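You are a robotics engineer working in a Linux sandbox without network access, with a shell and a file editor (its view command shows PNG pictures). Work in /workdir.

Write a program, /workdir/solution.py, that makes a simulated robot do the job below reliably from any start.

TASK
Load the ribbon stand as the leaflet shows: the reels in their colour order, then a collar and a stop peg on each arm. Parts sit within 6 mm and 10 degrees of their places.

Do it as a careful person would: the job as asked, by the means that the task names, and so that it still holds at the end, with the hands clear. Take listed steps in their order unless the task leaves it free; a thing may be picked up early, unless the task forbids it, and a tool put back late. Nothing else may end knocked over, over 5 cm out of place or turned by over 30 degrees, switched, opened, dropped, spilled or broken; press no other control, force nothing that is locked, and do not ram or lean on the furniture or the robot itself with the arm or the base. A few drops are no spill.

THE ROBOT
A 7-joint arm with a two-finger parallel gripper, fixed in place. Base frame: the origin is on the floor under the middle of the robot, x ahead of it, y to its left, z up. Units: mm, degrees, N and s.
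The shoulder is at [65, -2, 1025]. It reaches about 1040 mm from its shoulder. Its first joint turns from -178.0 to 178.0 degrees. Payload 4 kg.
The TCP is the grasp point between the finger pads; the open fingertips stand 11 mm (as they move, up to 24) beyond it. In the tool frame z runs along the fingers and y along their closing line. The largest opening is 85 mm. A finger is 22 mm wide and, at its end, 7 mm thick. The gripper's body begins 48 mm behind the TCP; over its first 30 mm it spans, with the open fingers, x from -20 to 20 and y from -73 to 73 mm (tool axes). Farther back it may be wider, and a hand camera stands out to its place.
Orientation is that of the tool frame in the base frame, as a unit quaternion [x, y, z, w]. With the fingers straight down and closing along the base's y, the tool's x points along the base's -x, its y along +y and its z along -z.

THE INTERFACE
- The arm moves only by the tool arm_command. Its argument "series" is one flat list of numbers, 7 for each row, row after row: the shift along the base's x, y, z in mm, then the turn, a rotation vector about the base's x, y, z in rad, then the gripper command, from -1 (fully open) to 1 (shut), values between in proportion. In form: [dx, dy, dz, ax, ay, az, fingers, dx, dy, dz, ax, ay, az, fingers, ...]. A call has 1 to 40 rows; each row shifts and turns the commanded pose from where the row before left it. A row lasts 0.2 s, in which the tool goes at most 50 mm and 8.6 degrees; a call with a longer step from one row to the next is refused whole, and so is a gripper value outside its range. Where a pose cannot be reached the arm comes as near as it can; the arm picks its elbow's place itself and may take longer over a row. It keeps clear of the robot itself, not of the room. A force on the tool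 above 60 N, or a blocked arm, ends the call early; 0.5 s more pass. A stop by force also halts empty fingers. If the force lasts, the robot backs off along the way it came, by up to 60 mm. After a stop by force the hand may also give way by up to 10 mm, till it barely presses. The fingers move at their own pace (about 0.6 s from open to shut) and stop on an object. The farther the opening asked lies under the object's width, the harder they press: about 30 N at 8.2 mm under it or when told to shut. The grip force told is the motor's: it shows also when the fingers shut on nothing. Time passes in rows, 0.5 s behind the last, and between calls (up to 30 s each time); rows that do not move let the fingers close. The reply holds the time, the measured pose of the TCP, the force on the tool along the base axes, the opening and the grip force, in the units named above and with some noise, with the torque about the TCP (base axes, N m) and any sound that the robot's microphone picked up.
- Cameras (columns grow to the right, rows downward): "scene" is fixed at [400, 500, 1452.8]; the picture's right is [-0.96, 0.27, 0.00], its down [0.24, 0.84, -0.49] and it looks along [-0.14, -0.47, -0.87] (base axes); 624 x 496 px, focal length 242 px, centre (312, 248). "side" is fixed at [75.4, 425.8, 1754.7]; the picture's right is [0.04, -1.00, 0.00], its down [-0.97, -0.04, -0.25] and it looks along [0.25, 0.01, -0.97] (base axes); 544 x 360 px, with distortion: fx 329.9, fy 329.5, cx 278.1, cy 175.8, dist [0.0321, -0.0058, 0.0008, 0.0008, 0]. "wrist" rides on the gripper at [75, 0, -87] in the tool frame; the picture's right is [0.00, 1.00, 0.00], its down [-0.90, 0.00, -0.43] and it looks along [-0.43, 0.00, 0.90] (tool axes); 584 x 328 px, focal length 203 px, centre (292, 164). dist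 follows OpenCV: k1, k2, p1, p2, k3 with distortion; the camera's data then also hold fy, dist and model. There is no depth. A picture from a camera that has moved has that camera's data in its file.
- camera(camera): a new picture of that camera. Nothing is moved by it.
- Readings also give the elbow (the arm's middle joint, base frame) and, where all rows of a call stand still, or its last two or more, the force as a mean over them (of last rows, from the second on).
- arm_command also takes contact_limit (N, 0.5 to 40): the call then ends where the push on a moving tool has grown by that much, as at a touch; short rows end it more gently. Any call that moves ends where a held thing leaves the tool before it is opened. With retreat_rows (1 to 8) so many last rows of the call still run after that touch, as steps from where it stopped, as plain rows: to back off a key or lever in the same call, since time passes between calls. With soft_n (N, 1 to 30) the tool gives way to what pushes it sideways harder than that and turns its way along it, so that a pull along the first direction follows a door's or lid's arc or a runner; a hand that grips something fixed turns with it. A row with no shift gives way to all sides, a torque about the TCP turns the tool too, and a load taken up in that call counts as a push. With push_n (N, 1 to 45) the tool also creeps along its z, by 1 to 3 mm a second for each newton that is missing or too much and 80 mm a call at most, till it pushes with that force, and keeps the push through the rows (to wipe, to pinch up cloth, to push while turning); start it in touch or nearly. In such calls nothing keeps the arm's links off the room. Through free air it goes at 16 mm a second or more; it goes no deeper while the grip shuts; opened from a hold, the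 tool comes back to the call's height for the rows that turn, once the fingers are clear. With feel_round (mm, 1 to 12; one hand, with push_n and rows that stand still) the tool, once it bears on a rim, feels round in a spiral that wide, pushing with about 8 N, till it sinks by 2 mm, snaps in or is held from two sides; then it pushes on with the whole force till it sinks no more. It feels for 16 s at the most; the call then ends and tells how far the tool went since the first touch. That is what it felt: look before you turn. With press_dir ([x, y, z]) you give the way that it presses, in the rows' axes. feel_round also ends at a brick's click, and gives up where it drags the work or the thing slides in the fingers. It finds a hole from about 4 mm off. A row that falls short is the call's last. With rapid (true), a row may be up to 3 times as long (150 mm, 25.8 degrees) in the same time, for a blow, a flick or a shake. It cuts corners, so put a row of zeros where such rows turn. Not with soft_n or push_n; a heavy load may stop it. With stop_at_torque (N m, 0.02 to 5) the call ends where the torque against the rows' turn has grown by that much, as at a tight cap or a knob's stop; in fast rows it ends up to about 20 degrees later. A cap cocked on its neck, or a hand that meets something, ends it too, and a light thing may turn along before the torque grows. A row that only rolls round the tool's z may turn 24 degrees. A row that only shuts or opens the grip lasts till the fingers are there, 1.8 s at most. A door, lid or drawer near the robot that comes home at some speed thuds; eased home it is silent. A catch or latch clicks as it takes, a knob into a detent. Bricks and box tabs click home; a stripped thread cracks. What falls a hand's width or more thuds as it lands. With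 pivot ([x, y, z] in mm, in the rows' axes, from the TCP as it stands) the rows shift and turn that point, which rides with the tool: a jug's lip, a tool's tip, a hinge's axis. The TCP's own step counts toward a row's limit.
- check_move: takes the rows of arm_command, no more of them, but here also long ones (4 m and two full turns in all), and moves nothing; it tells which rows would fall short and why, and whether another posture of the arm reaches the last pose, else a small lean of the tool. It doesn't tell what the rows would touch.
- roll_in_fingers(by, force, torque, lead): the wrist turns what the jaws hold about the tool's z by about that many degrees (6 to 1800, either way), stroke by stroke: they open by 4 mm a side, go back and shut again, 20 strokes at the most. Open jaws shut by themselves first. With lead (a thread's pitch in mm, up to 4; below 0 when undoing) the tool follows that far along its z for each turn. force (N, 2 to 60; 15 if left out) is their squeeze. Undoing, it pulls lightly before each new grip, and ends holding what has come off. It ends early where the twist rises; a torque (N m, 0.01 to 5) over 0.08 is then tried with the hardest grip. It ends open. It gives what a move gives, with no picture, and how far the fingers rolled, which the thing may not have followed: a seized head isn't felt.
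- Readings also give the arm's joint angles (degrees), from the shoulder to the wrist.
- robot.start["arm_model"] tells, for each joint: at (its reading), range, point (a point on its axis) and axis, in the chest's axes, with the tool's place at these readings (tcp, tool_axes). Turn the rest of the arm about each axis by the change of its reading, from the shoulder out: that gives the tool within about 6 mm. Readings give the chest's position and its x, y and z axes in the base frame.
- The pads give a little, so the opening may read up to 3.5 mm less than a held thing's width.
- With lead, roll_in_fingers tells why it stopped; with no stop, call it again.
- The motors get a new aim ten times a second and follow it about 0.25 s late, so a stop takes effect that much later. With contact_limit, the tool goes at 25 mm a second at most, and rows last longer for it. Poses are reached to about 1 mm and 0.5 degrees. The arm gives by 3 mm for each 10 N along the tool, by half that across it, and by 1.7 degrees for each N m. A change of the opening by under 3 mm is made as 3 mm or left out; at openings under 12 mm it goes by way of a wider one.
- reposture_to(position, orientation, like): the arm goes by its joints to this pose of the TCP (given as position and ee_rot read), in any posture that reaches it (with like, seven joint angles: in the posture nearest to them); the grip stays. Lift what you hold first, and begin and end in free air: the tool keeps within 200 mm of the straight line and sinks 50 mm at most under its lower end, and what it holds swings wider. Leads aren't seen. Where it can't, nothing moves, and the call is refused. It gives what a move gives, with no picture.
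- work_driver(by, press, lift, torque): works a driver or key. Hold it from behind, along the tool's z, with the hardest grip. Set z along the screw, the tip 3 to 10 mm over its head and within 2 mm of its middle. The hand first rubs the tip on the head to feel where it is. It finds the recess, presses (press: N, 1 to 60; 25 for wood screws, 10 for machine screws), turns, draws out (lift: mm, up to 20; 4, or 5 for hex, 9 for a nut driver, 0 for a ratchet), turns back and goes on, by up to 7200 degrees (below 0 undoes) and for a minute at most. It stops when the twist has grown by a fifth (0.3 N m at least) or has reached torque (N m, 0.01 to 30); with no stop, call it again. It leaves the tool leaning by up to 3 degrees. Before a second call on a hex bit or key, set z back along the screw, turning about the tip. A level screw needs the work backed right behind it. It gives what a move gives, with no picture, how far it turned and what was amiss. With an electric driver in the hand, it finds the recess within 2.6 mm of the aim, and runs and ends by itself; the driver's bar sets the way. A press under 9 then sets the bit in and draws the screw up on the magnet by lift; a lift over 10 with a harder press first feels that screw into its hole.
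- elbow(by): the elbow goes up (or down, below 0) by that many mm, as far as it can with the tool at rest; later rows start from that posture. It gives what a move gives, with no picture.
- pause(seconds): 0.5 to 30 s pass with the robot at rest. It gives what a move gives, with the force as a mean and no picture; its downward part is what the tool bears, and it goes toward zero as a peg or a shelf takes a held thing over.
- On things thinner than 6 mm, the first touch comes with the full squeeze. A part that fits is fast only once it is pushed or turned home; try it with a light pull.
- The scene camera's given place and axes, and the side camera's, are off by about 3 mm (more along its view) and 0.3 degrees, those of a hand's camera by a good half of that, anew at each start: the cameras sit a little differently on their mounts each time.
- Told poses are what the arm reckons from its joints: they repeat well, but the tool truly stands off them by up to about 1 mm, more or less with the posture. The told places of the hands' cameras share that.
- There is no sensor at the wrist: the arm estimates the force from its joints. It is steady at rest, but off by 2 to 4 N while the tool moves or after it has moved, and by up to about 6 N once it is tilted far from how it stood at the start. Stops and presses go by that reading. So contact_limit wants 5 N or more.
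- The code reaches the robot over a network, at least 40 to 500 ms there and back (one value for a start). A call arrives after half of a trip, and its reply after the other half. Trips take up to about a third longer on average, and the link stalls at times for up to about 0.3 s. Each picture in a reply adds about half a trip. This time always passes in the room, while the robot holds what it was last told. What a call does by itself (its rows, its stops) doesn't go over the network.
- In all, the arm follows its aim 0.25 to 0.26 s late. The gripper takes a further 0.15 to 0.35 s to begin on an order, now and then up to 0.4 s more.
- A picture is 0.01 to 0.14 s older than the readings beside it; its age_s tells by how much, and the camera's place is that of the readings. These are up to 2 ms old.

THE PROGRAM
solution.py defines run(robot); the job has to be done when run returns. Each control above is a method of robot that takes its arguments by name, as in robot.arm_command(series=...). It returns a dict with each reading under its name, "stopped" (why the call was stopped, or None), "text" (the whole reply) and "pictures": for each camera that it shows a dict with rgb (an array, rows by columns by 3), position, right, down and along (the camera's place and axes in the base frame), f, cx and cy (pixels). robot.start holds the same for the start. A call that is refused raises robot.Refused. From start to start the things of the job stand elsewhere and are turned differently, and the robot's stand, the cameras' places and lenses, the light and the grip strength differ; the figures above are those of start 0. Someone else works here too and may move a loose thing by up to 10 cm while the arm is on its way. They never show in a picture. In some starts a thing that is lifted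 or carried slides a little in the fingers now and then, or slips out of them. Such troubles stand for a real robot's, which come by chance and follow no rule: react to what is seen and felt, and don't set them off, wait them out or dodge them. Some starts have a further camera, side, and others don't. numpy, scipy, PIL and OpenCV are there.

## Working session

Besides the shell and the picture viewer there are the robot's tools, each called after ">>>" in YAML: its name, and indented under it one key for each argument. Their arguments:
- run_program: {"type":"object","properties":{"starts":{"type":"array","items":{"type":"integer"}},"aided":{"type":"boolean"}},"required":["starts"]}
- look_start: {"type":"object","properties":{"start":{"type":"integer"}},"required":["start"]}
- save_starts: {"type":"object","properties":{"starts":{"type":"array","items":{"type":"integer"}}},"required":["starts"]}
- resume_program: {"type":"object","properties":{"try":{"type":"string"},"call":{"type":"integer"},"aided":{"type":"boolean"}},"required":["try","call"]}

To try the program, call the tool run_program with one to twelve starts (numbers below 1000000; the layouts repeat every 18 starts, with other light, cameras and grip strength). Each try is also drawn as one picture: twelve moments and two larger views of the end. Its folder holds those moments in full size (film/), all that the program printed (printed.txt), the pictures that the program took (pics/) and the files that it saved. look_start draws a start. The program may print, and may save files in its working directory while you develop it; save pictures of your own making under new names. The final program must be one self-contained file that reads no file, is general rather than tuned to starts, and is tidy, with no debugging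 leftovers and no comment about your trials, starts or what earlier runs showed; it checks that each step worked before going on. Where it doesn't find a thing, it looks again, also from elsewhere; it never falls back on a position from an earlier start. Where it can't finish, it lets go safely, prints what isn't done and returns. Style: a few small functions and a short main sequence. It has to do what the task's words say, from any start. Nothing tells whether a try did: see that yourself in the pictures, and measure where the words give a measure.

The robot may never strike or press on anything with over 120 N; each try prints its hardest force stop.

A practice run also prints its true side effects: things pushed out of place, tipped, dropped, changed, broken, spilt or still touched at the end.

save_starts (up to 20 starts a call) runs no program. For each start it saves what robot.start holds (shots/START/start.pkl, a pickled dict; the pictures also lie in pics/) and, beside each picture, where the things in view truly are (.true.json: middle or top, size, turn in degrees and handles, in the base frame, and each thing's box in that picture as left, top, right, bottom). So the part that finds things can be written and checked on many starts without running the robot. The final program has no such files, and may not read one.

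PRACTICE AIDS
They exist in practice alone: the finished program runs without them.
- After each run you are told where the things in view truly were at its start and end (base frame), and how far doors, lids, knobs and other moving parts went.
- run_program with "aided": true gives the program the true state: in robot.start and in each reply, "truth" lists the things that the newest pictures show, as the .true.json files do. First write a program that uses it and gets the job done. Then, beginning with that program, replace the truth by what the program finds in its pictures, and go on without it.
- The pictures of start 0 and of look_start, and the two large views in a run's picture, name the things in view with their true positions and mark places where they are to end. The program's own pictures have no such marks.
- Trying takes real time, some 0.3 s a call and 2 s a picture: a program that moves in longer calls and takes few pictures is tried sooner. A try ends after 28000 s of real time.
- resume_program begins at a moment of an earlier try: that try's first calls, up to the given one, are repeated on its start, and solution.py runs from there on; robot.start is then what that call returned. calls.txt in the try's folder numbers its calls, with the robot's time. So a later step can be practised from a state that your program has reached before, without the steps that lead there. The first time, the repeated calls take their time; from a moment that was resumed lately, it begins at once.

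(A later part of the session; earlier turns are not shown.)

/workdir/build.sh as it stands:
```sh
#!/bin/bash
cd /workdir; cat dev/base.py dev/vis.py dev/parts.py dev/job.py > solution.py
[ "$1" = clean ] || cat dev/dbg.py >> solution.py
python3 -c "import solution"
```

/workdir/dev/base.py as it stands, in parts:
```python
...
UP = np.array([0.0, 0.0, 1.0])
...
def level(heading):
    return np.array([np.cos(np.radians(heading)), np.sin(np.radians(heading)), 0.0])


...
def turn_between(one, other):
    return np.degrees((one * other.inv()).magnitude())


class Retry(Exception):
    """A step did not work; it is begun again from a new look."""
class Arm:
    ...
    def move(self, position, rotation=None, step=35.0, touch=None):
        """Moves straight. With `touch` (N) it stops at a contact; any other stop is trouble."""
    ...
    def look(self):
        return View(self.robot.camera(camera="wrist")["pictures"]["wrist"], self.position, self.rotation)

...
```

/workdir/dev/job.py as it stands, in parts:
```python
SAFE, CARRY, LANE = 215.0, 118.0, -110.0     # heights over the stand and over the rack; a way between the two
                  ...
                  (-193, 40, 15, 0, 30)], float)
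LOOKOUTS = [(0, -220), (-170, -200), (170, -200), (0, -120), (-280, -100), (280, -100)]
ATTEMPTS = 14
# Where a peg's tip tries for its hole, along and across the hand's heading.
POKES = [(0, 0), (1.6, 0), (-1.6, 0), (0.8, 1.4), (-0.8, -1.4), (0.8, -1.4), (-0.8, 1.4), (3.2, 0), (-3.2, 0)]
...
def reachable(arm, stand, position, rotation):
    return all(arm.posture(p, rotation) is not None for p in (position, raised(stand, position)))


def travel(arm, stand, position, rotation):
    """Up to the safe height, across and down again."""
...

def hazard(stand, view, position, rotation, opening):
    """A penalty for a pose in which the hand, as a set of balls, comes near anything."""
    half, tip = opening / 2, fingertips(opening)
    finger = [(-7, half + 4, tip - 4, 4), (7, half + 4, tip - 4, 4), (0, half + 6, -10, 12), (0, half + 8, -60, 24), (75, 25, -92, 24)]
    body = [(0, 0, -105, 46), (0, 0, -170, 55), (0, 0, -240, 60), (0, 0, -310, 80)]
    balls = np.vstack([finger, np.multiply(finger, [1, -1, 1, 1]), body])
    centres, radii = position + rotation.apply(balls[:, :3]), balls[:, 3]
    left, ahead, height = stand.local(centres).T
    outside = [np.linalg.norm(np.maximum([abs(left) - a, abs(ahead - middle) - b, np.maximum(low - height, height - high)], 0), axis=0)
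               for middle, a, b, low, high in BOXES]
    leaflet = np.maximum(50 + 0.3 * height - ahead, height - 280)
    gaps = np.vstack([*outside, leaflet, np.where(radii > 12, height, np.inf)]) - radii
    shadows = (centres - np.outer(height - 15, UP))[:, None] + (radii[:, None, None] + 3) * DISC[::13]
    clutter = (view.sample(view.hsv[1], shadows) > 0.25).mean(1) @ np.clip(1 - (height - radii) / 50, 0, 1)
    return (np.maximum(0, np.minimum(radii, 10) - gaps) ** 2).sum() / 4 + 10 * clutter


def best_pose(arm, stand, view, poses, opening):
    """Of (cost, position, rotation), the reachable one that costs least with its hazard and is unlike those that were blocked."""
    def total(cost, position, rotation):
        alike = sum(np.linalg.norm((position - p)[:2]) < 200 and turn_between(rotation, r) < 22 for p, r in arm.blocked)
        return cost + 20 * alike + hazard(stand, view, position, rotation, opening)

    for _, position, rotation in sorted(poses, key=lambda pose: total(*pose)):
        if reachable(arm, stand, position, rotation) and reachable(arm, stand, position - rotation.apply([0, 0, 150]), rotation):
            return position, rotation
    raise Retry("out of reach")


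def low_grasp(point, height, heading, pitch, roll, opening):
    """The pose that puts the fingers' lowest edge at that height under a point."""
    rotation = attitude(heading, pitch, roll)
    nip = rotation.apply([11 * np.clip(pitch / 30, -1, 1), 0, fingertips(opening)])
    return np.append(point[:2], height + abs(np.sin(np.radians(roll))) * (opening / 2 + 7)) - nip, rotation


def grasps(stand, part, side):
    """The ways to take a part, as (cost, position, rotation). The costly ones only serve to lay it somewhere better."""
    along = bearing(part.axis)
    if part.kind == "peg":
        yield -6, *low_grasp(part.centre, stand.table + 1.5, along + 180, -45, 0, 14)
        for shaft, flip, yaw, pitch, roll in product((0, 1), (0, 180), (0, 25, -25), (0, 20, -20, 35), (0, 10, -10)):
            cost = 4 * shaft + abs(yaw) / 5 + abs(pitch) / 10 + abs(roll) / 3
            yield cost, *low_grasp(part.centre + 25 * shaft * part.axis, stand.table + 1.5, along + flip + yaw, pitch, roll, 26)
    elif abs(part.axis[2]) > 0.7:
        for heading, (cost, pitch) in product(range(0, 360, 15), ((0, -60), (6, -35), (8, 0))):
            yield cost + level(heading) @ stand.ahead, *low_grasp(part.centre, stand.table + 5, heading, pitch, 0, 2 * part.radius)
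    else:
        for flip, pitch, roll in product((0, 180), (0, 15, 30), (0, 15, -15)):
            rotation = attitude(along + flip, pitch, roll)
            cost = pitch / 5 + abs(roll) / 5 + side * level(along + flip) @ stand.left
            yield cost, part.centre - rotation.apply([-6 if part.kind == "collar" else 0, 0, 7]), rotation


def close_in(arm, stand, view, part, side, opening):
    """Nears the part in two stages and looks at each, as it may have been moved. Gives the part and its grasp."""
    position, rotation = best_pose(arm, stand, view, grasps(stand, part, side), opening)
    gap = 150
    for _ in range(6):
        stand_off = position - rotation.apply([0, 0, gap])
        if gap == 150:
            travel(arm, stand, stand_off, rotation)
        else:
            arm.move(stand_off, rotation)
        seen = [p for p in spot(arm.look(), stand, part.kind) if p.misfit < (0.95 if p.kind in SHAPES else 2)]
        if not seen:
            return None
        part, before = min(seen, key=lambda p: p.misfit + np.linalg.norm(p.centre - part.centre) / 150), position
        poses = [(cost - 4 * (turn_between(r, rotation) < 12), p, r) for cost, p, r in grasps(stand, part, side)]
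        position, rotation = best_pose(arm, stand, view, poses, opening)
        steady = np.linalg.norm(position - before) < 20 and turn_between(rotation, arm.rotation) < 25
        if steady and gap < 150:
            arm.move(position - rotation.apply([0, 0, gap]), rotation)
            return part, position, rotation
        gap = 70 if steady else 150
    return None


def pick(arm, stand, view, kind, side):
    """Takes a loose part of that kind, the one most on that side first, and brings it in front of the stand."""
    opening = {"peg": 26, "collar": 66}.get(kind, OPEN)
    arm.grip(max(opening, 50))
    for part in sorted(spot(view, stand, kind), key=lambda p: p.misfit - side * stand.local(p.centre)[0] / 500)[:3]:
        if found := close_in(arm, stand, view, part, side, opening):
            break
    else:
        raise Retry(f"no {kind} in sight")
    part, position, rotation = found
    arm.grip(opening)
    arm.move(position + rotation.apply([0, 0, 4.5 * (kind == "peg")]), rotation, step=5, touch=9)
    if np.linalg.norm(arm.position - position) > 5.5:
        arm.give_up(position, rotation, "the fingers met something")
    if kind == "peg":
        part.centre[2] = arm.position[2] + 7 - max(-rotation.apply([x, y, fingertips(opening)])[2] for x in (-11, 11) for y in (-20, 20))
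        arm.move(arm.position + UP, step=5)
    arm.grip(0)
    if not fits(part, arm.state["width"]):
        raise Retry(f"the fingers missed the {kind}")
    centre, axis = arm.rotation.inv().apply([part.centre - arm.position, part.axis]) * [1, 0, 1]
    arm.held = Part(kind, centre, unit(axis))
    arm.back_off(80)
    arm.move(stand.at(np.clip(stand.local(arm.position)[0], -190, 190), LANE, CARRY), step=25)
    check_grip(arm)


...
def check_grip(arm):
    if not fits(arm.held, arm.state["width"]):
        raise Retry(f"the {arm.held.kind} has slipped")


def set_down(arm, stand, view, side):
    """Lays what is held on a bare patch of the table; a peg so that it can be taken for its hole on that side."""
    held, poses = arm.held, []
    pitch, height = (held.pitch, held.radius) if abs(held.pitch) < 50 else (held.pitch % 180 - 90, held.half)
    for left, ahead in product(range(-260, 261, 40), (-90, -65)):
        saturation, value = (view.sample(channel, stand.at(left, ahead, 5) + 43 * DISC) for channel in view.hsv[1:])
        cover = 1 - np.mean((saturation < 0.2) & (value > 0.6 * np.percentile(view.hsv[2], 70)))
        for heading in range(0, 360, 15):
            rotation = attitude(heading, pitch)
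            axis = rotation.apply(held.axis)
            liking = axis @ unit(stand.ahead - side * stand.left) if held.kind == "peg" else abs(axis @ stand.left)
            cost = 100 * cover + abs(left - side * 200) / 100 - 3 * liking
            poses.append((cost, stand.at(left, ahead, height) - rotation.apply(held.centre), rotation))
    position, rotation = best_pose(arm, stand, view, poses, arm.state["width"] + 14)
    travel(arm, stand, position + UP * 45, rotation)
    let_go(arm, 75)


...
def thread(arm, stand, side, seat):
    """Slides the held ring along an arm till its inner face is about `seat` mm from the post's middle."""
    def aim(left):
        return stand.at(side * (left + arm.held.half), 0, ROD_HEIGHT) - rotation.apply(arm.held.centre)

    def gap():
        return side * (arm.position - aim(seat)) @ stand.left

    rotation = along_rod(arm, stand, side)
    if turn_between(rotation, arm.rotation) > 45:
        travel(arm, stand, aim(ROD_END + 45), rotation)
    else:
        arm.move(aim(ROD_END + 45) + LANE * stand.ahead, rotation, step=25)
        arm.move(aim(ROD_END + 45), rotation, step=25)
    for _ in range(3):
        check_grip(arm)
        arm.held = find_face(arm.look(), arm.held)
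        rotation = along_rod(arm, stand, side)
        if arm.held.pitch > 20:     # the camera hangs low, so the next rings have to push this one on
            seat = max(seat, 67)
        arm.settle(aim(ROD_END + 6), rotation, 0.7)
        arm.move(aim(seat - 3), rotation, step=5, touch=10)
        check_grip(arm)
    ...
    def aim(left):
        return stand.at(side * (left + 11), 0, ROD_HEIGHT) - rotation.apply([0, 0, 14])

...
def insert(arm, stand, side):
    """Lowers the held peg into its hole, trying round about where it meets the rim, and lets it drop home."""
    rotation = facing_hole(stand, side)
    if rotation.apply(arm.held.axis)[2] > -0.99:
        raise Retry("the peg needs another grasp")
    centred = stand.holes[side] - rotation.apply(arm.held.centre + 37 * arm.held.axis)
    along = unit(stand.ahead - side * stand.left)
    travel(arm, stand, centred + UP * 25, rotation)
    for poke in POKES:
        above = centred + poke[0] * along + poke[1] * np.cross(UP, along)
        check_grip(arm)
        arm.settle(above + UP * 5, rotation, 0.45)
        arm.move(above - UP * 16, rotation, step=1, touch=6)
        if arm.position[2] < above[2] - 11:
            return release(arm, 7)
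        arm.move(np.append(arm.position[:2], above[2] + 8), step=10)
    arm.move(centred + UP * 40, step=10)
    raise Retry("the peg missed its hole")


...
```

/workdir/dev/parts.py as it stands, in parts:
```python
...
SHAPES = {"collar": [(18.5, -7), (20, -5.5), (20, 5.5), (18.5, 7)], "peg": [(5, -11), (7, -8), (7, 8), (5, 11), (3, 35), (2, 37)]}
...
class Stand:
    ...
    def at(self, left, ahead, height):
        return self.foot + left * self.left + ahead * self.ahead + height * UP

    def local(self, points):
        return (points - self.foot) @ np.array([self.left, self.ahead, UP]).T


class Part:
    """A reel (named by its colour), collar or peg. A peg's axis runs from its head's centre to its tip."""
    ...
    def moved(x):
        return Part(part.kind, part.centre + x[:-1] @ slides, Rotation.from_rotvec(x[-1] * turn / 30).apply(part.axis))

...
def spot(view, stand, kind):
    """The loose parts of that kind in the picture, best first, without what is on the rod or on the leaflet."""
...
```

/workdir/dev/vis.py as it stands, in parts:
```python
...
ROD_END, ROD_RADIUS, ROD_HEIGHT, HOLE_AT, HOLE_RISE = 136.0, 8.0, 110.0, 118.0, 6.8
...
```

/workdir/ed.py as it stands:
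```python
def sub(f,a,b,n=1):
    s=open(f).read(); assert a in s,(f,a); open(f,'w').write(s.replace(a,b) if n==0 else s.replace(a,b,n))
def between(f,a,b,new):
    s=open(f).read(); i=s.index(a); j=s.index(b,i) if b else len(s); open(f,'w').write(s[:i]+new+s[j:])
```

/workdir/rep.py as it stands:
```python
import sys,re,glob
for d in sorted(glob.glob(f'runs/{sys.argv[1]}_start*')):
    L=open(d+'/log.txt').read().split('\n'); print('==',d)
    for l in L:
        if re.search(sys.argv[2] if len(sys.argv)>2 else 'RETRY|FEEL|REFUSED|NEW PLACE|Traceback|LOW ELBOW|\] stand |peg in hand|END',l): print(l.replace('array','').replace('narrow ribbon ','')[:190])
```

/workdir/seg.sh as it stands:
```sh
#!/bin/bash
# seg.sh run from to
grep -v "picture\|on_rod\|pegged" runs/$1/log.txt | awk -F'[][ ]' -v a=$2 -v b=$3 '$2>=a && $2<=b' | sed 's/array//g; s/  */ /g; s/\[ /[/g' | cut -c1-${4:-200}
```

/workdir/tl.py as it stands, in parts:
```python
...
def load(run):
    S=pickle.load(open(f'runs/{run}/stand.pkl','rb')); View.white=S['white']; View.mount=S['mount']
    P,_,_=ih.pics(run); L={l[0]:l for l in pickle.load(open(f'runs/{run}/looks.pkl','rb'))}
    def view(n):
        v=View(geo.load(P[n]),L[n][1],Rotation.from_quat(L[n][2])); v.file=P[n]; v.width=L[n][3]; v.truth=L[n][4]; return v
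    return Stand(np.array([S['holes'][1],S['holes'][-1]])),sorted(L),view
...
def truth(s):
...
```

>>> run_program:
  starts: [1,2,3,4]
  aided: true

```text
start 1: the program ran to its end; ended at 1055 s after 600 calls; force stops 0; side effects: none; picture: runs/017_start1/film.png
truly, at the start (base frame, mm): narrow ribbon reel middle [368.0, 429.0, 763.0], turned 130.0 degrees; narrow ribbon reel middle [584.0, 212.0, 763.0], turned 130.0 degrees; narrow ribbon reel middle [409.0, 387.0, 763.0], turned 130.0 degrees; narrow ribbon reel middle [625.0, 171.0, 763.0], turned 130.0 degrees; narrow ribbon reel middle [327.0, 470.0, 763.0], turned 130.0 degrees; narrow ribbon reel middle [543.0, 253.0, 763.0], turned 130.0 degrees; wooden collar middle [286.0, 511.0, 754.0], turned -49.0 degrees; stop peg middle [479.0, 189.0, 737.0], turned 168.0 degrees; wooden collar middle [666.0, 130.0, 754.0], turned -49.0 degrees; stop peg middle [468.0, 469.0, 737.0], turned 11.0 degrees
truly, at the end (base frame, mm): narrow ribbon reel middle [573.0, 457.0, 838.0], turned -135.0 degrees; narrow ribbon reel middle [554.0, 475.0, 838.0], turned -135.0 degrees; narrow ribbon reel middle [536.0, 494.0, 838.0], turned -135.0 degrees; narrow ribbon reel middle [612.0, 417.0, 838.0], turned 45.0 degrees; narrow ribbon reel middle [631.0, 399.0, 838.0], turned 45.0 degrees; narrow ribbon reel middle [649.0, 380.0, 838.0], turned 45.0 degrees; wooden collar middle [522.0, 508.0, 838.0], turned 45.0 degrees; stop peg middle [676.0, 353.0, 844.0], turned -169.0 degrees; wooden collar middle [663.0, 366.0, 838.0], turned 45.0 degrees; stop peg middle [513.0, 501.0, 737.0], turned -137.0 degrees; leaflet middle [727.0, 685.0, 863.0], turned -41.0 degrees
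truly, parts that move: light switch rocker turns from -7 (shut) to 7 (open) degrees: 7 at the start, 7 to 7 on the way, 7 at the end
Stopped: no peg in sight
Not done: peg on the left arm

start 2: the program ran to its end; ended at 667 s after 402 calls; force stops 0; side effects: none; picture: runs/017_start2/film.png
truly, at the start (base frame, mm): narrow ribbon reel middle [262.0, 535.0, 763.0], turned 130.0 degrees; narrow ribbon reel middle [478.0, 318.0, 763.0], turned 130.0 degrees; narrow ribbon reel middle [303.0, 494.0, 763.0], turned 130.0 degrees; narrow ribbon reel middle [519.0, 277.0, 763.0], turned 130.0 degrees; narrow ribbon reel middle [221.0, 576.0, 763.0], turned 130.0 degrees; narrow ribbon reel middle [437.0, 359.0, 763.0], turned 130.0 degrees; wooden collar middle [180.0, 617.0, 754.0], turned -49.0 degrees; stop peg middle [467.0, 455.0, 737.0], turned -154.0 degrees; wooden collar middle [560.0, 236.0, 754.0], turned -49.0 degrees; stop peg middle [118.0, 567.0, 737.0], turned -79.0 degrees
truly, at the end (base frame, mm): narrow ribbon reel middle [467.0, 563.0, 838.0], turned 45.0 degrees; narrow ribbon reel middle [448.0, 581.0, 838.0], turned 45.0 degrees; narrow ribbon reel middle [430.0, 600.0, 838.0], turned 45.0 degrees; narrow ribbon reel middle [506.0, 523.0, 838.0], turned 45.0 degrees; narrow ribbon reel middle [525.0, 505.0, 838.0], turned 45.0 degrees; narrow ribbon reel middle [543.0, 486.0, 838.0], turned -135.0 degrees; wooden collar middle [416.0, 614.0, 838.0], turned 45.0 degrees; stop peg middle [570.0, 459.0, 844.0], turned -147.0 degrees; wooden collar middle [557.0, 472.0, 838.0], turned 45.0 degrees; stop peg middle [403.0, 626.0, 844.0], turned 95.0 degrees
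truly, parts that move: light switch rocker turns from -7 (shut) to 7 (open) degrees: 7 at the start, 7 to 7 on the way, 7 at the end

start 3: the program ran to its end; ended at 773 s after 433 calls; force stops 0; side effects: none; picture: runs/017_start3/film.png
truly, at the start (base frame, mm): narrow ribbon reel middle [262.0, 464.0, 763.0], turned 130.0 degrees; narrow ribbon reel middle [478.0, 247.0, 763.0], turned 130.0 degrees; narrow ribbon reel middle [303.0, 423.0, 763.0], turned 130.0 degrees; narrow ribbon reel middle [519.0, 206.0, 763.0], turned 130.0 degrees; narrow ribbon reel middle [221.0, 505.0, 763.0], turned 130.0 degrees; narrow ribbon reel middle [437.0, 288.0, 763.0], turned 130.0 degrees; wooden collar middle [180.0, 546.0, 754.0], turned -49.0 degrees; stop peg middle [384.0, 241.0, 737.0], turned 80.0 degrees; wooden collar middle [560.0, 165.0, 754.0], turned -49.0 degrees; stop peg middle [342.0, 523.0, 737.0], turned -179.0 degrees
truly, at the end (base frame, mm): narrow ribbon reel middle [467.0, 492.0, 838.0], turned 45.0 degrees; narrow ribbon reel middle [448.0, 511.0, 838.0], turned 45.0 degrees; narrow ribbon reel middle [430.0, 529.0, 838.0], turned 45.0 degrees; narrow ribbon reel middle [506.0, 452.0, 838.0], turned 45.0 degrees; narrow ribbon reel middle [525.0, 434.0, 838.0], turned -135.0 degrees; narrow ribbon reel middle [543.0, 416.0, 838.0], turned -135.0 degrees; wooden collar middle [416.0, 543.0, 838.0], turned 45.0 degrees; stop peg middle [570.0, 389.0, 844.0], turned -169.0 degrees; wooden collar middle [557.0, 402.0, 838.0], turned 45.0 degrees; stop peg middle [404.0, 556.0, 844.0], turned 146.0 degrees
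truly, parts that move: light switch rocker turns from -7 (shut) to 7 (open) degrees: 7 at the start, 7 to 7 on the way, 7 at the end

start 4: the program ran to its end; ended at 269 s after 177 calls; force stops 0; side effects: none; picture: runs/017_start4/film.png
truly, at the start (base frame, mm): narrow ribbon reel middle [368.0, 429.0, 763.0], turned 130.0 degrees; narrow ribbon reel middle [584.0, 212.0, 763.0], turned 130.0 degrees; narrow ribbon reel middle [409.0, 387.0, 763.0], turned 130.0 degrees; narrow ribbon reel middle [625.0, 171.0, 763.0], turned 130.0 degrees; narrow ribbon reel middle [327.0, 470.0, 763.0], turned 130.0 degrees; narrow ribbon reel middle [543.0, 253.0, 763.0], turned 130.0 degrees; wooden collar middle [286.0, 511.0, 754.0], turned -49.0 degrees; stop peg middle [414.0, 618.0, 737.0], turned -168.0 degrees; wooden collar middle [666.0, 130.0, 754.0], turned -49.0 degrees; stop peg middle [563.0, 95.0, 737.0], turned -80.0 degrees
truly, at the end (base frame, mm): narrow ribbon reel middle [573.0, 457.0, 838.0], turned 45.0 degrees; narrow ribbon reel middle [584.0, 212.0, 763.0], turned 130.0 degrees; narrow ribbon reel middle [409.0, 387.0, 763.0], turned 130.0 degrees; narrow ribbon reel middle [613.0, 417.0, 838.0], turned 45.0 degrees; narrow ribbon reel middle [1001.0, 385.0, 759.0], turned 18.0 degrees; narrow ribbon reel middle [543.0, 253.0, 763.0], turned 130.0 degrees; wooden collar middle [286.0, 511.0, 754.0], turned -49.0 degrees; stop peg middle [414.0, 618.0, 737.0], turned -168.0 degrees; wooden collar middle [666.0, 130.0, 754.0], turned -49.0 degrees; stop peg middle [563.0, 95.0, 737.0], turned -80.0 degrees
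truly, parts that move: light switch rocker turns from -7 (shut) to 7 (open) degrees: 7 at the start, 7 to 7 on the way, 7 at the end
Stopped: no pink in sight
Not done: pink on the right arm
Not done: yellow on the left arm
Not done: purple on the right arm
Not done: green on the left arm
Not done: collar on the right arm
Not done: collar on the left arm
Not done: rings on the right arm
Not done: rings on the left arm
Not done: peg on the right arm
Not done: peg on the left arm
```

```bash
cd /workdir; python3 rep.py 017 'RETRY|FEEL|REFUSED|NEW PLACE|Traceback|LOW ELBOW|END' 2>/dev/null | cut -c1-150; ./seg.sh 017_start4 95 135 170
```

```text
== runs/017_start1
[88 129s]     FEEL  [-80.2   1.6  -1.4] [0.6, 1.0, 1.3]
[167 266s]     FEEL stopped in row 1: it sank and bears again, or is held from two sides;  [47.6  1.3 -1.2] [1.5, -0.9, 0.9]
[277 450s]    NEW PLACE stop peg [-142.  -226.     6.1] -142.0 90
[278 452s] RETRY the fingers missed the peg at [ -86.9 -242.2   22.6] w 0.0
[335 542s] RETRY the held thing left the tool; the commanded pose is now the measured one at [  56.  -110.6  212.3] w 0.0
[340 550s]    NEW PLACE stop peg [119.8 -62.2   6.1] 11.0 90
[354 572s] RETRY the peg needs another grasp at [  91.3 -109.4  117.7] w 13.7
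[364 591s]    NEW PLACE stop peg [246.4 -64.4   6.1] 46.0 90
[378 612s] RETRY the peg needs another grasp at [ 190.5 -110.1  118.5] w 13.7
[388 634s]    NEW PLACE stop peg [170.  -79.9   6.1] 90.0 90
[401 655s] RETRY stopped in row 4: the held thing left the tool; the commanded pose is now the measured one at [ 213.6 -125.    66.3] w 0.0
[407 669s]    NEW PLACE stop peg [182.  -90.5   6.1] 90.0 90
[425 702s] RETRY the held thing left the tool; the commanded pose is now the measured one at [144.1 -32.6 212.5] w 0.0
[430 712s]    NEW PLACE stop peg [101.5  -9.8   6.1] -137.0 90
[446 743s] RETRY no peg in sight at [184.6 -63.  152.1] w 50.3
[463 778s] RETRY no peg in sight at [186.8 -66.4 151.6] w 50.3
[482 815s] RETRY no peg in sight at [189.9 -61.  152.5] w 50.3
[501 855s] RETRY no peg in sight at [188.8 -62.8 151.9] w 50.3
[512 870s] RETRY no peg in sight at [140.  -45.3  86.1] w 50.3
[540 925s] RETRY no peg in sight at [186.3 -65.3 151.7] w 50.3
[563 980s] RETRY no peg in sight at [192.1 -61.1 151.5] w 50.3
[590 1039s] RETRY no peg in sight at [188.9 -66.  151.4] w 50.3
[599 1054s] RETRY no peg in sight at [186.7 -67.2 151.1] w 50.3
[600 1055s] END cpu 12
== runs/017_start2
[278 442s] RETRY stopped in row 2: the held thing left the tool; the commanded pose is now the measured one at [-67.2 -86.8  55.4] w 0.0
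[298 476s] RETRY the peg needs another grasp at [ -44.9 -109.7  117.7] w 5.9
[308 502s]    NEW PLACE stop peg [-213.2  -48.2    6.3] -30.0 90
[359 587s] RETRY the peg needs another grasp at [ 190.9 -109.1  118.8] w 14.0
[369 606s]    NEW PLACE stop peg [171.3 -81.7   6.3] -90.0 90
[402 667s] END cpu 10
== runs/017_start3
[142 242s]     FEEL  [-80.5   1.6  -6.1] [-0.6, 1.0, 0.6]
[195 339s]     FEEL stopped in row 1: it sank and bears again, or is held from two sides;  [-47.5   0.5   0.3] [0.0, 0.0, -0.8]
[286 508s] RETRY the peg needs another grasp at [-102.2 -109.8  118.1] w 13.7
[296 535s]    NEW PLACE stop peg [-209.   -81.6    5.7] 0.0 90
[347 622s] RETRY the peg needs another grasp at [ 159.9 -110.3  118. ] w 14.1
[357 646s]    NEW PLACE stop peg [211.7 -78.9   5.7] -90.0 90
[371 668s] RETRY the peg needs another grasp at [ 190.4 -110.   118.1] w 13.7
[381 692s]    NEW PLACE stop peg [129.7 -81.9   5.7] -90.0 90
[433 773s] END cpu 9
== runs/017_start4
[109 176s] RETRY stopped in row 5: the held thing left the tool; the commanded pose is now the measured one at [-194.5   -3.6  117.4] w 0.0
[115 187s]    NEW PLACE reel [-324.5  253.3   29.3] 18.0 90
[116 188s] RETRY no pink in sight at [-169.8 -231.1  359.5] w 85.3
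[121 196s] RETRY no pink in sight at [ 170.3 -231.3  359.3] w 85.3
[126 202s] RETRY no pink in sight at [   0.2 -151.4  360.1] w 85.3
[131 208s] RETRY no pink in sight at [-280.1 -131.2  359.4] w 85.3
[136 216s] RETRY no pink in sight at [ 280.2 -131.3  359.5] w 85.3
[141 222s] RETRY no pink in sight at [   0.3 -251.1  359.4] w 85.3
[146 228s] RETRY no pink in sight at [-170.1 -231.2  359.4] w 85.3
[151 235s] RETRY no pink in sight at [ 169.4 -231.3  359.6] w 85.3
[156 241s] RETRY no pink in sight at [  -0.1 -151.6  359.4] w 85.3
[161 247s] RETRY no pink in sight at [-279.8 -131.5  359.4] w 85.3
[166 255s] RETRY no pink in sight at [ 280.2 -131.5  359.6] w 85.3
[171 262s] RETRY no pink in sight at [  -0.2 -250.9  359.7] w 85.3
[176 267s] RETRY no pink in sight at [-170.1 -231.2  359.1] w 85.3
[177 269s] END cpu 2
[96 150s] spot pink eye 472 [211.4 -163.7 31. ] ax 135/0 m0.24 err [0.4 1.1 -2.3]
[99 158s] spot pink eye 277 [210.3 -165.4 31. ] ax 135/0 m0.41 err [-0.7 -0.6 -2.3]
[101 160s] spot pink eye 196 [210. -165.6 31. ] ax 135/0 m0.94 err [-0.9 -0.8 -2.3]
[102 161s] close_in (([210. , -165.6, 38. ]), ([134.8, 0. , 180. ]))
[104 165s] guarded: short by [-0. 0.2 -0.6]
[107 170s] picked pink [-0.1 0. 7.4] [-1. -0. 0.] w 57.5
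[109 174s] arm_command STOP stopped in row 5: the held thing left the tool [0.1, 1.5, -1.6] w 0.0
[109 176s] RETRY stopped in row 5: the held thing left the tool; the commanded pose is now the measured one at [-194.5 -3.6 117.4] w 0.0
[109 176s] release at [-194.5 -3.6 117.4] [0.1, 1.5, -1.6]
[112 180s] OVERLOOK 1
[115 187s] NEW PLACE narrow ribbon reel [-324.5 253.3 29.3] 18.0 90
[116 188s] spot pink eye 472 
[116 188s] RETRY no pink in sight at [-169.8 -231.1 359.5] w 85.3
[116 188s] release at [-169.8 -231.1 359.5] [-0.3, 2.7, -0.8]
[118 191s] OVERLOOK 2
[121 196s] spot pink eye 472 
[121 196s] RETRY no pink in sight at [170.3 -231.3 359.3] w 85.3
[121 196s] release at [170.3 -231.3 359.3] [0.4, 2.4, 0.7]
[123 198s] OVERLOOK 3
[126 202s] spot pink eye 472 
[126 202s] RETRY no pink in sight at [0.2 -151.4 360.1] w 85.3
[126 202s] release at [0.2 -151.4 360.1] [-1.5, 2.2, -1.1]
[128 204s] OVERLOOK 4
[131 208s] spot pink eye 471 
[131 208s] RETRY no pink in sight at [-280.1 -131.2 359.4] w 85.3
[131 208s] release at [-280.1 -131.2 359.4] [-0.9, 0.8, -0.9]
[133 210s] OVERLOOK 5
```

```bash
cd /workdir && ./seg.sh 017_start3 335 433 190 | grep -v "OVERLOOK\|release at"; grep -h "peg in hand" runs/017_*/log.txt | sed 's/array//' | cut -c1-150
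```

```text
[337 608s] spot peg eye 263 [148.6 -56.8 7. ] ax -90/0 m0.28 err [1.8 1.1 1.3] | [-2.3 -19.7 7. ] ax -40/0 m1.81 err [-149.1 38.2 1.3] | [48.2 45.3 7. ] ax -30/0 m1.86 err [-98.6 103.2 1.3]
[339 609s] spot peg eye 185 [148.1 -56.7 7. ] ax -90/0 m0.29 err [1.3 1.3 1.3]
[340 611s] close_in (([151. , -59.5, 28.2]), ([-90., 10., 180.]))
[342 616s] guarded: short by [0. 0.1 1.9]
[344 617s] before shutting (([-15. , -0.1, 20.2]), 90)
[347 622s] picked peg [0.2 -0. 19.1] [-1. -0. 0.] w 14.1
[347 622s] insert
[347 622s] RETRY the peg needs another grasp at [159.9 -110.3 118. ] w 14.1
[347 622s] SET DOWN
[351 631s] arm_command STOP stopped in row 15: touch [0.3, 0.6, 1.1] w 14.1
[351 635s] guarded: short by [0.4 -0.2 28.2]
[357 646s] NEW PLACE stop peg [211.7 -78.9 5.7] -90.0 90
[358 648s] spot peg eye 471 [218.5 -89.2 7. ] ax 10/0 m0.32 err [-2.4 -1.1 1.3]
[361 654s] spot peg eye 263 [222.4 -87.7 7. ] ax 0/0 m0.24 err [1.5 0.4 1.3]
[363 656s] spot peg eye 186 [222.5 -87.8 7. ] ax 0/0 m0.24 err [1.6 0.3 1.3]
[364 657s] close_in (([222.5, -87.8, 25. ]), ([-0., 0., 180.]))
[366 662s] guarded: short by [0.5 -0.7 2.4]
[368 664s] before shutting (([-14.8, -1.2, 17.2]), 90)
[371 668s] picked peg [-0.6 -0. 17. ] [-1. 0. -0.] w 13.7
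[371 668s] insert
[371 668s] RETRY the peg needs another grasp at [190.4 -110. 118.1] w 13.7
[371 668s] SET DOWN
[375 673s] arm_command STOP stopped in row 14: touch [0.2, -0.4, 0.7] w 13.7
[375 677s] guarded: short by [0.6 -1. 28.9]
[381 692s] NEW PLACE stop peg [129.7 -81.9 5.7] -90.0 90
[382 694s] spot peg eye 472 [141. -92. 7.] ax 0/0 m0.29 err [2.1 -1. 1.3] | [44.5 4.7 7. ] ax 10/0 m1.45 err [-94.4 95.8 1.3]
[385 700s] spot peg eye 248 [141.3 -91.8 7. ] ax 0/0 m0.23 err [2.5 -0.8 1.3] | [150.4 -210.7 7. ] ax 10/0 m1.53 err [11.6 -119.6 1.3]
[387 702s] spot peg eye 191 [141.7 -92.2 7. ] ax 0/0 m0.21 err [2.9 -1.2 1.3]
[388 703s] close_in (([148.3, -98.7, 26.2]), ([-180., 0., -135.]))
[390 709s] guarded: short by [-0.1 0.1 0.5]
[392 710s] before shutting (([2.4, 1. , 28.9]), 90)
[395 714s] picked peg [-8.6 -0. 17.5] [0.7 0. 0.7] w 13.7
[395 714s] insert
[405 731s] peg in hand (([1.4, -0.3, 30.3]), 0) est [0.5 0. 26.7] tcp [131.3 -12.8 166.2]
[406 731s] arm_command STOP stopped in row 12: touch [2.2, 0.4, 0.0] w 13.7
[406 734s] guarded: short by [0.7 0.1 17.4]
[413 740s] peg in hand (([0.7, -0.2, 30.2]), 1) est [0.5 0. 26.7] tcp [129.6 -12.3 164.5]
[414 740s] arm_command STOP stopped in row 7: touch [1.3, 0.3, 4.0] w 13.7
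[414 743s] guarded: short by [0.1 0.1 18. ]
[421 749s] peg in hand (([0.6, -1.3, 30.8]), 1) est [0.5 0. 26.7] tcp [133. -14. 164.9]
[422 754s] guarded: short by [0.3 0.1 0.3]
[429 761s] arm_command STOP stopped in row 16: touch [-0.4, -0.6, 2.1] w 0.0
[429 766s] guarded: short by [1. 0.2 5.3]
[433 773s] END cpu 9
[433 773s] narrow ribbon reel [27. -0.7 106.7] 90
[433 773s] narrow ribbon reel [53.9 -0.6 106.7] 90
[433 773s] narrow ribbon reel [79.3 -0.6 106.7] 90
[433 773s] narrow ribbon reel [-28.8 -1.5 106.7] 90
[433 773s] narrow ribbon reel [-55. -0.8 106.7] 90
[433 773s] narrow ribbon reel [-80.5 -0.8 106.7] 90
[433 773s] wooden collar [99.1 -0.6 106.7] 90
[433 773s] stop peg [-118.6 -0.9 112.7] 5
[433 773s] wooden collar [-100.3 -0.8 106.7] 90
[433 773s] stop peg [116.8 0.1 112.7] 5
[306 494s]     peg in hand (([ 1.2, -0.5, 26.5]), 0) est [ 0.5  0.  26.6] tcp [-131.3  -12.9  164.7]
[332 541s]     peg in hand (([ 0.8,  1.1, 28.5]), 0) est [ 0.8  0.  26.7] tcp [-131.   -12.8  164.9]
[390 643s]     peg in hand (([ 2.7, -0. , 25.6]), 0) est [ 0.9  0.  25.8] tcp [130.7 -12.4 164.3]
[320 576s]     peg in hand (([ 2.1,  0.6, 27.9]), 0) est [ 0.2 -0.  26.5] tcp [-130.6  -13.3  164. ]
[405 731s]     peg in hand (([ 1.4, -0.3, 30.3]), 0) est [ 0.5  0.  26.7] tcp [131.3 -12.8 166.2]
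[413 740s]     peg in hand (([ 0.7, -0.2, 30.2]), 1) est [ 0.5  0.  26.7] tcp [129.6 -12.3 164.5]
[421 749s]     peg in hand (([ 0.6, -1.3, 30.8]), 1) est [ 0.5  0.  26.7] tcp [133.  -14.  164.9]
```

```bash
cd /workdir && ./seg.sh 017_start1 262 470 190 | grep  "close_in\|RETRY\|NEW\|picked\|shutting\|guarded"
```

```text
[273 444s] close_in (([-87.6, -242.6, 25. ]), ([-100., 0., 180.]))
[275 449s] guarded: short by [0.4 -0.2 1.8]
[277 450s] NEW PLACE stop peg [-142. -226. 6.1] -142.0 90
[277 450s] before shutting (([-17.7, 54.6, 16.3]), 90)
[278 452s] RETRY the fingers missed the peg at [-86.9 -242.2 22.6] w 0.0
[292 473s] close_in (([-119.1, -223.8, 26.2]), ([130., 0., -135.]))
[294 478s] guarded: short by [0.1 1. 0.5]
[296 479s] before shutting (([1.1, 0.9, 27.1]), 90)
[299 484s] picked peg [-8.7 0. 17.4] [0.7 0. 0.7] w 13.7
[307 499s] guarded: short by [-0.2 0.9 -0.4]
[314 509s] guarded: short by [-0.6 0.4 4.8]
[326 530s] close_in (([90.6, -78.1, 26.2]), ([-80., 0., -135.]))
[328 534s] guarded: short by [1.1 -0.4 0.3]
[330 535s] before shutting (([1.3, 1.1, 27.7]), 90)
[333 539s] picked peg [-9.4 0. 17.1] [0.7 -0. 0.7] w 14.1
[335 542s] RETRY the held thing left the tool; the commanded pose is now the measured one at [56. -110.6 212.3] w 0.0
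[340 550s] NEW PLACE stop peg [119.8 -62.2 6.1] 11.0 90
[347 562s] close_in (([126.4, -58.8, 27.1]), ([100., 0., 145.]))
[349 567s] guarded: short by [1.2 0.3 1.2]
[351 568s] before shutting (([19. , -2.4, 8.9]), 90)
[354 572s] picked peg [9.6 -0. 16.5] [0.8 -0. -0.6] w 13.7
[354 572s] RETRY the peg needs another grasp at [91.3 -109.4 117.7] w 13.7
[358 581s] guarded: short by [0.6 0.6 28.3]
[364 591s] NEW PLACE stop peg [246.4 -64.4 6.1] 46.0 90
[371 602s] close_in (([259.6, -64.7, 25. ]), ([-47.9, 0. , 180. ]))
[373 606s] guarded: short by [-0.2 -0.4 1.9]
[375 607s] before shutting (([-13. , 1.5, 16.4]), 90)
[378 612s] picked peg [0.2 0. 17. ] [-1. 0. 0.] w 13.7
[378 612s] RETRY the peg needs another grasp at [190.5 -110.1 118.5] w 13.7
[382 621s] guarded: short by [-0.1 -0.6 30.3]
[388 634s] NEW PLACE stop peg [170. -79.9 6.1] 90.0 90
[395 646s] close_in (([185.9, -96.6, 26.2]), ([-180., 0., -135.]))
[397 651s] guarded: short by [-0.3 -0.8 0.3]
[399 652s] before shutting (([1.3, -0.5, 27.2]), 90)
[401 655s] RETRY stopped in row 4: the held thing left the tool; the commanded pose is now the measured one at [213.6 -125. 66.3] w 0.0
[407 669s] NEW PLACE stop peg [182. -90.5 6.1] 90.0 90
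[415 683s] close_in (([197.6, -108.2, 26.2]), ([-180., 0., -135.]))
[417 688s] guarded: short by [0. -0.2 0.4]
[419 688s] before shutting (([2.1, -2.1, 26.7]), 90)
[422 693s] picked peg [-8.3 -0. 16.8] [0.7 -0. 0.7] w 13.7
[425 702s] RETRY the held thing left the tool; the commanded pose is now the measured one at [144.1 -32.6 212.5] w 0.0
[430 712s] NEW PLACE stop peg [101.5 -9.8 6.1] -137.0 90
[434 720s] close_in None
[438 729s] close_in None
[446 743s] close_in None
[446 743s] RETRY no peg in sight at [184.6 -63. 152.1] w 50.3
[455 756s] close_in None
[463 778s] close_in None
[463 778s] RETRY no peg in sight at [186.8 -66.4 151.6] w 50.3
```

```bash
cd /workdir && python3 - <<'E'
from ed import *
J='dev/job.py'; D='dev/dbg.py'
sub(J,'(-280, -100), (280, -100)]','(-280, -100), (280, -100), (-200, 20), (200, 20)]')
between(J,'def best_pose','def low_grasp','''def approachable(arm, stand, position, rotation):
    return all(reachable(arm, stand, position - rotation.apply([0, 0, gap]), rotation) for gap in (0, 150))


def best_poses(arm, stand, view, poses, opening):
    """Of (cost, position, rotation), the reachable ones by their cost with its hazard; those like a blocked one come late."""
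    def total(cost, position, rotation):
        alike = sum(np.linalg.norm((position - p)[:2]) < 200 and turn_between(rotation, r) < 22 for p, r in arm.blocked)
        return cost + 20 * alike + hazard(stand, view, position, rotation, opening)

    for _, position, rotation in sorted(poses, key=lambda pose: total(*pose)):
        if approachable(arm, stand, position, rotation):
            yield position, rotation
    raise Retry("out of reach")


''')
sub(J,'''        yield -6, *low_grasp(part.centre, stand.table + 1.5, along + 180, -45, 0, 14)
        for shaft, flip, yaw, pitch, roll in product((0, 1), (0, 180), (0, 25, -25), (0, 20, -20, 35), (0, 10, -10)):
            cost = 4 * shaft + abs(yaw) / 5 + abs(pitch) / 10 + abs(roll) / 3''','''        yield 0, *low_grasp(part.centre, stand.table + 1.5, along + 180, -45, 0, 14)
        for shaft, flip, yaw, pitch, roll in product((0, 1), (0, 180), (0, 25, -25, 45, -45), (0, 20, -20, 35, 45), (0, 10, -10)):
            cost = 7 + 4 * shaft + abs(yaw) / 5 + abs(pitch) / 10 + abs(roll) / 3''')
sub(J,'((0, -60), (6, -35), (8, 0))','((0, -60), (7, -35), (8, 0))')
sub(J,'The costly ones only serve to lay it somewhere better.','Those that cost over 5 may only serve to lay it somewhere better.')
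between(J,'def close_in','def pick','''def close_in(arm, stand, view, part, side, opening):
    """Nears the part in two stages and looks at each, as it may have been moved. Gives the part and its grasp."""
    def clear(parts):
        return [p for p in parts if p.misfit < (0.95 if p.kind in SHAPES else 2)]

    position, rotation = next(best_poses(arm, stand, view, grasps(stand, part, side), opening))
    gap = 150
    for _ in range(6):
        stand_off = position - rotation.apply([0, 0, gap])
        if gap == 150:
            travel(arm, stand, stand_off, rotation)
        else:
            arm.move(stand_off, rotation)
        seen = clear(spot(arm.look(), stand, part.kind)) or clear([part])
        if not seen:
            return None
        part, before = min(seen, key=lambda p: p.misfit + np.linalg.norm(p.centre - part.centre) / 150), position
        poses = [(cost - 4 * (turn_between(r, rotation) < 12), p, r) for cost, p, r in grasps(stand, part, side)]
        position, rotation = next(best_poses(arm, stand, view, poses, opening))
        steady = np.linalg.norm(position - before) < 20 and turn_between(rotation, arm.rotation) < 25
        if steady and gap < 150:
            arm.move(position - rotation.apply([0, 0, gap]), rotation)
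            return part, position, rotation
        gap = 70 if steady else 150
    return None


''')
sub(J,'''LANE, CARRY), step=25)
    check_grip(arm)''','''LANE, CARRY), step=GENTLE)
    check_grip(arm)''')
sub(J,'ATTEMPTS = 14\n','GENTLE = 9.0     # mm a row with a part in the hand: slow enough that it would not roll far if it fell\nATTEMPTS = 20\n')
sub(J,'''    position, rotation = best_pose(arm, stand, view, poses, arm.state["width"] + 14)
''','''    for position, rotation in best_poses(arm, stand, view, poses, arm.state["width"] + 14):
        lying = Part(held.kind, position + rotation.apply(held.centre), rotation.apply(held.axis))
        if any(approachable(arm, stand, *pose) for cost, *pose in grasps(stand, lying, side) if cost < 5):
            break
''')
sub(J,'''    if turn_between(rotation, arm.rotation) > 45:
        travel(arm, stand, aim(ROD_END + 45), rotation)
    else:
        arm.move(aim(ROD_END + 45) + LANE * stand.ahead, rotation, step=25)
        arm.move(aim(ROD_END + 45), rotation, step=25)
''','''    carry(arm, stand, aim(ROD_END + 45), rotation)
''')
sub(J,'''def hazard''','''def carry(arm, stand, position, rotation):
    """Along the lane in front of the stand, turning there, and then straight ahead to the position."""
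    in_lane = position + (LANE - stand.local(position)[1]) * stand.ahead
    if turn_between(rotation, arm.rotation) > 45:
        travel(arm, stand, in_lane, rotation)
    else:
        arm.move(in_lane, rotation, step=2 * GENTLE)
    check_grip(arm)
    arm.move(position, rotation, step=GENTLE)


def hazard''')
sub(J,'''    travel(arm, stand, centred + UP * 25, rotation)
''','''    carry(arm, stand, centred + UP * 20 + side * 30 * stand.left, rotation)
    arm.move(centred + UP * 20, rotation, step=GENTLE)
''')
sub(J,'above + UP * 5, rotation, 0.45','above + UP * 7, rotation, 0.45')
sub(J,'above[2] + 8), step=10','above[2] + 9), step=10')
E
./build.sh; cat > t25.py <<'E'
from tl import *
exec(open('dev/job.py').read())
st,N,view=load('017_start2'); v=view(N[-1])
import sys
for ahead in (60,40,20,0,-20,-40,-60,-80):
    o=[]
    for left in range(60,200,20):
        r=[]
        for a in range(0,360,45):
            p=Part('peg',st.at(left,ahead,7),level(a))
            r.append(min(hazard(st,v,P,R,26) for c,P,R in grasps(st,p,1)))
        o.append('%4.0f/%-4.0f'%(np.median(r),max(r)))
    print('%4d'%ahead,*o)
E
time python3 t25.py
```

```text
  60 1438/1941 1078/1600  673/1320  540/1160  468/664   415/461   372/456 
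  40  788/1028  494/805   201/349    67/202    35/115    10/30      5/22  
  20  343/723   200/422    47/120    12/30      0/5       0/0       0/0   
   0   81/325    41/104     3/21      0/1       0/0       0/0       0/0   
 -20   33/76      1/7       0/1       0/0       0/0       0/0       0/0   
 -40    6/19      0/1       0/0       0/0       0/0       0/0       0/0   
 -60    0/6       0/0       0/0       0/0       0/0       0/0       0/0   
 -80    0/0       0/0       0/0       0/0       0/0       0/0       0/0   
real	0m23.399s
user	0m23.568s
sys	0m0.024s
```

```bash
cd /workdir && cat > t26.py <<'E'
from tl import *
for s in range(18):
    T,st=truth(s); L={}
    for cam in ('wrist','side','scene'):
        try: things=json.load(open(f'shots/{s}/pics/000_{cam}.true.json'))['things']
        except FileNotFoundError: continue
        for t in things:
            if 'leaflet' in t['name']: L[tuple(t['centre'])]=t
    print(s,st.foot[:2].round(),[(st.local(np.array(t['centre'])).round().tolist(),t['size'],t['yaw'],t['tilt']) for t in L.values()])
E
python3 t26.py; ls runs/017_start2/film | head -20
```

```text
0 [452. 508.] []
1 [593. 438.] []
2 [487. 544.] []
3 [487. 473.] []
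4 [593. 438.] []
5 [522. 438.] []
6 [416. 402.] []
7 [593. 438.] []
8 [487. 331.] []
9 [522. 508.] []
10 [522. 579.] []
11 [522. 367.] [([42.0, 230.0, 133.0], [420.0, 193.0, 265.0], -40.0, 0)]
12 [558. 473.] []
13 [558. 473.] []
14 [452. 438.] []
15 [522. 508.] []
16 [558. 473.] []
17 [487. 473.] []
00_0s.png
01_24s.png
02_60s.png
03_88s.png
04_117s.png
05_155s.png
06_217s.png
07_272s.png
08_337s.png
09_417s.png
10_575s.png
11_667s.png
```

View /workdir/runs/017_start2/film.png

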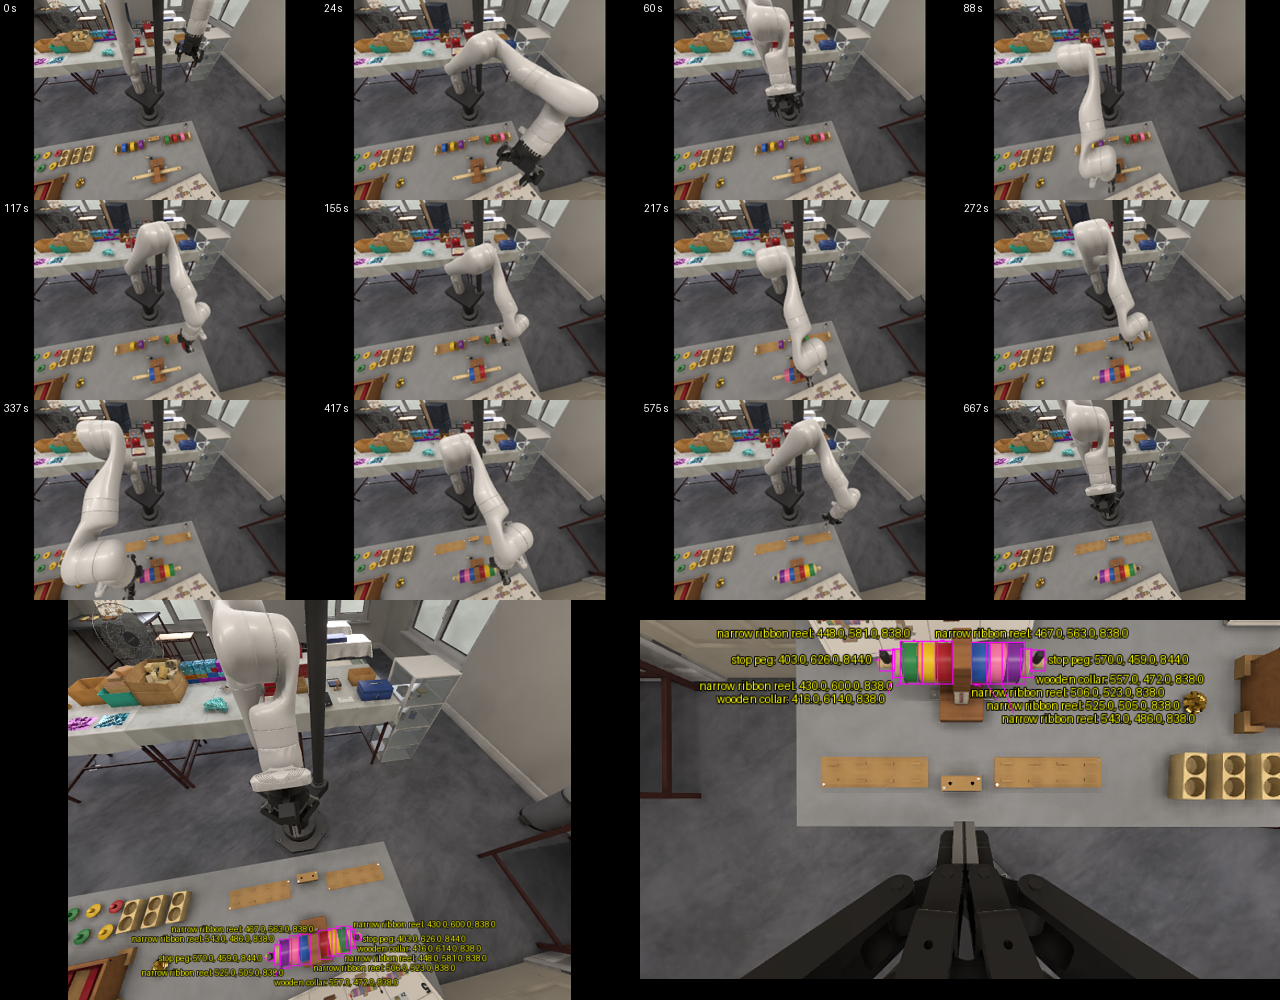

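```bash
cd /workdir && python3 - <<'E'
from ed import *
J='dev/job.py'
sub(J,'50 + 0.3 * height - ahead','70 + 0.35 * height - ahead')
between(J,'    for _, position, rotation in sorted(poses','    raise Retry("out of reach")','''    for cost, position, rotation in sorted(((total(*pose), *pose[1:]) for pose in poses), key=lambda pose: pose[0]):
        if cost < 300 and approachable(arm, stand, position, rotation):
            yield position, rotation
''')
E
./build.sh
```

```text
(no output)
```

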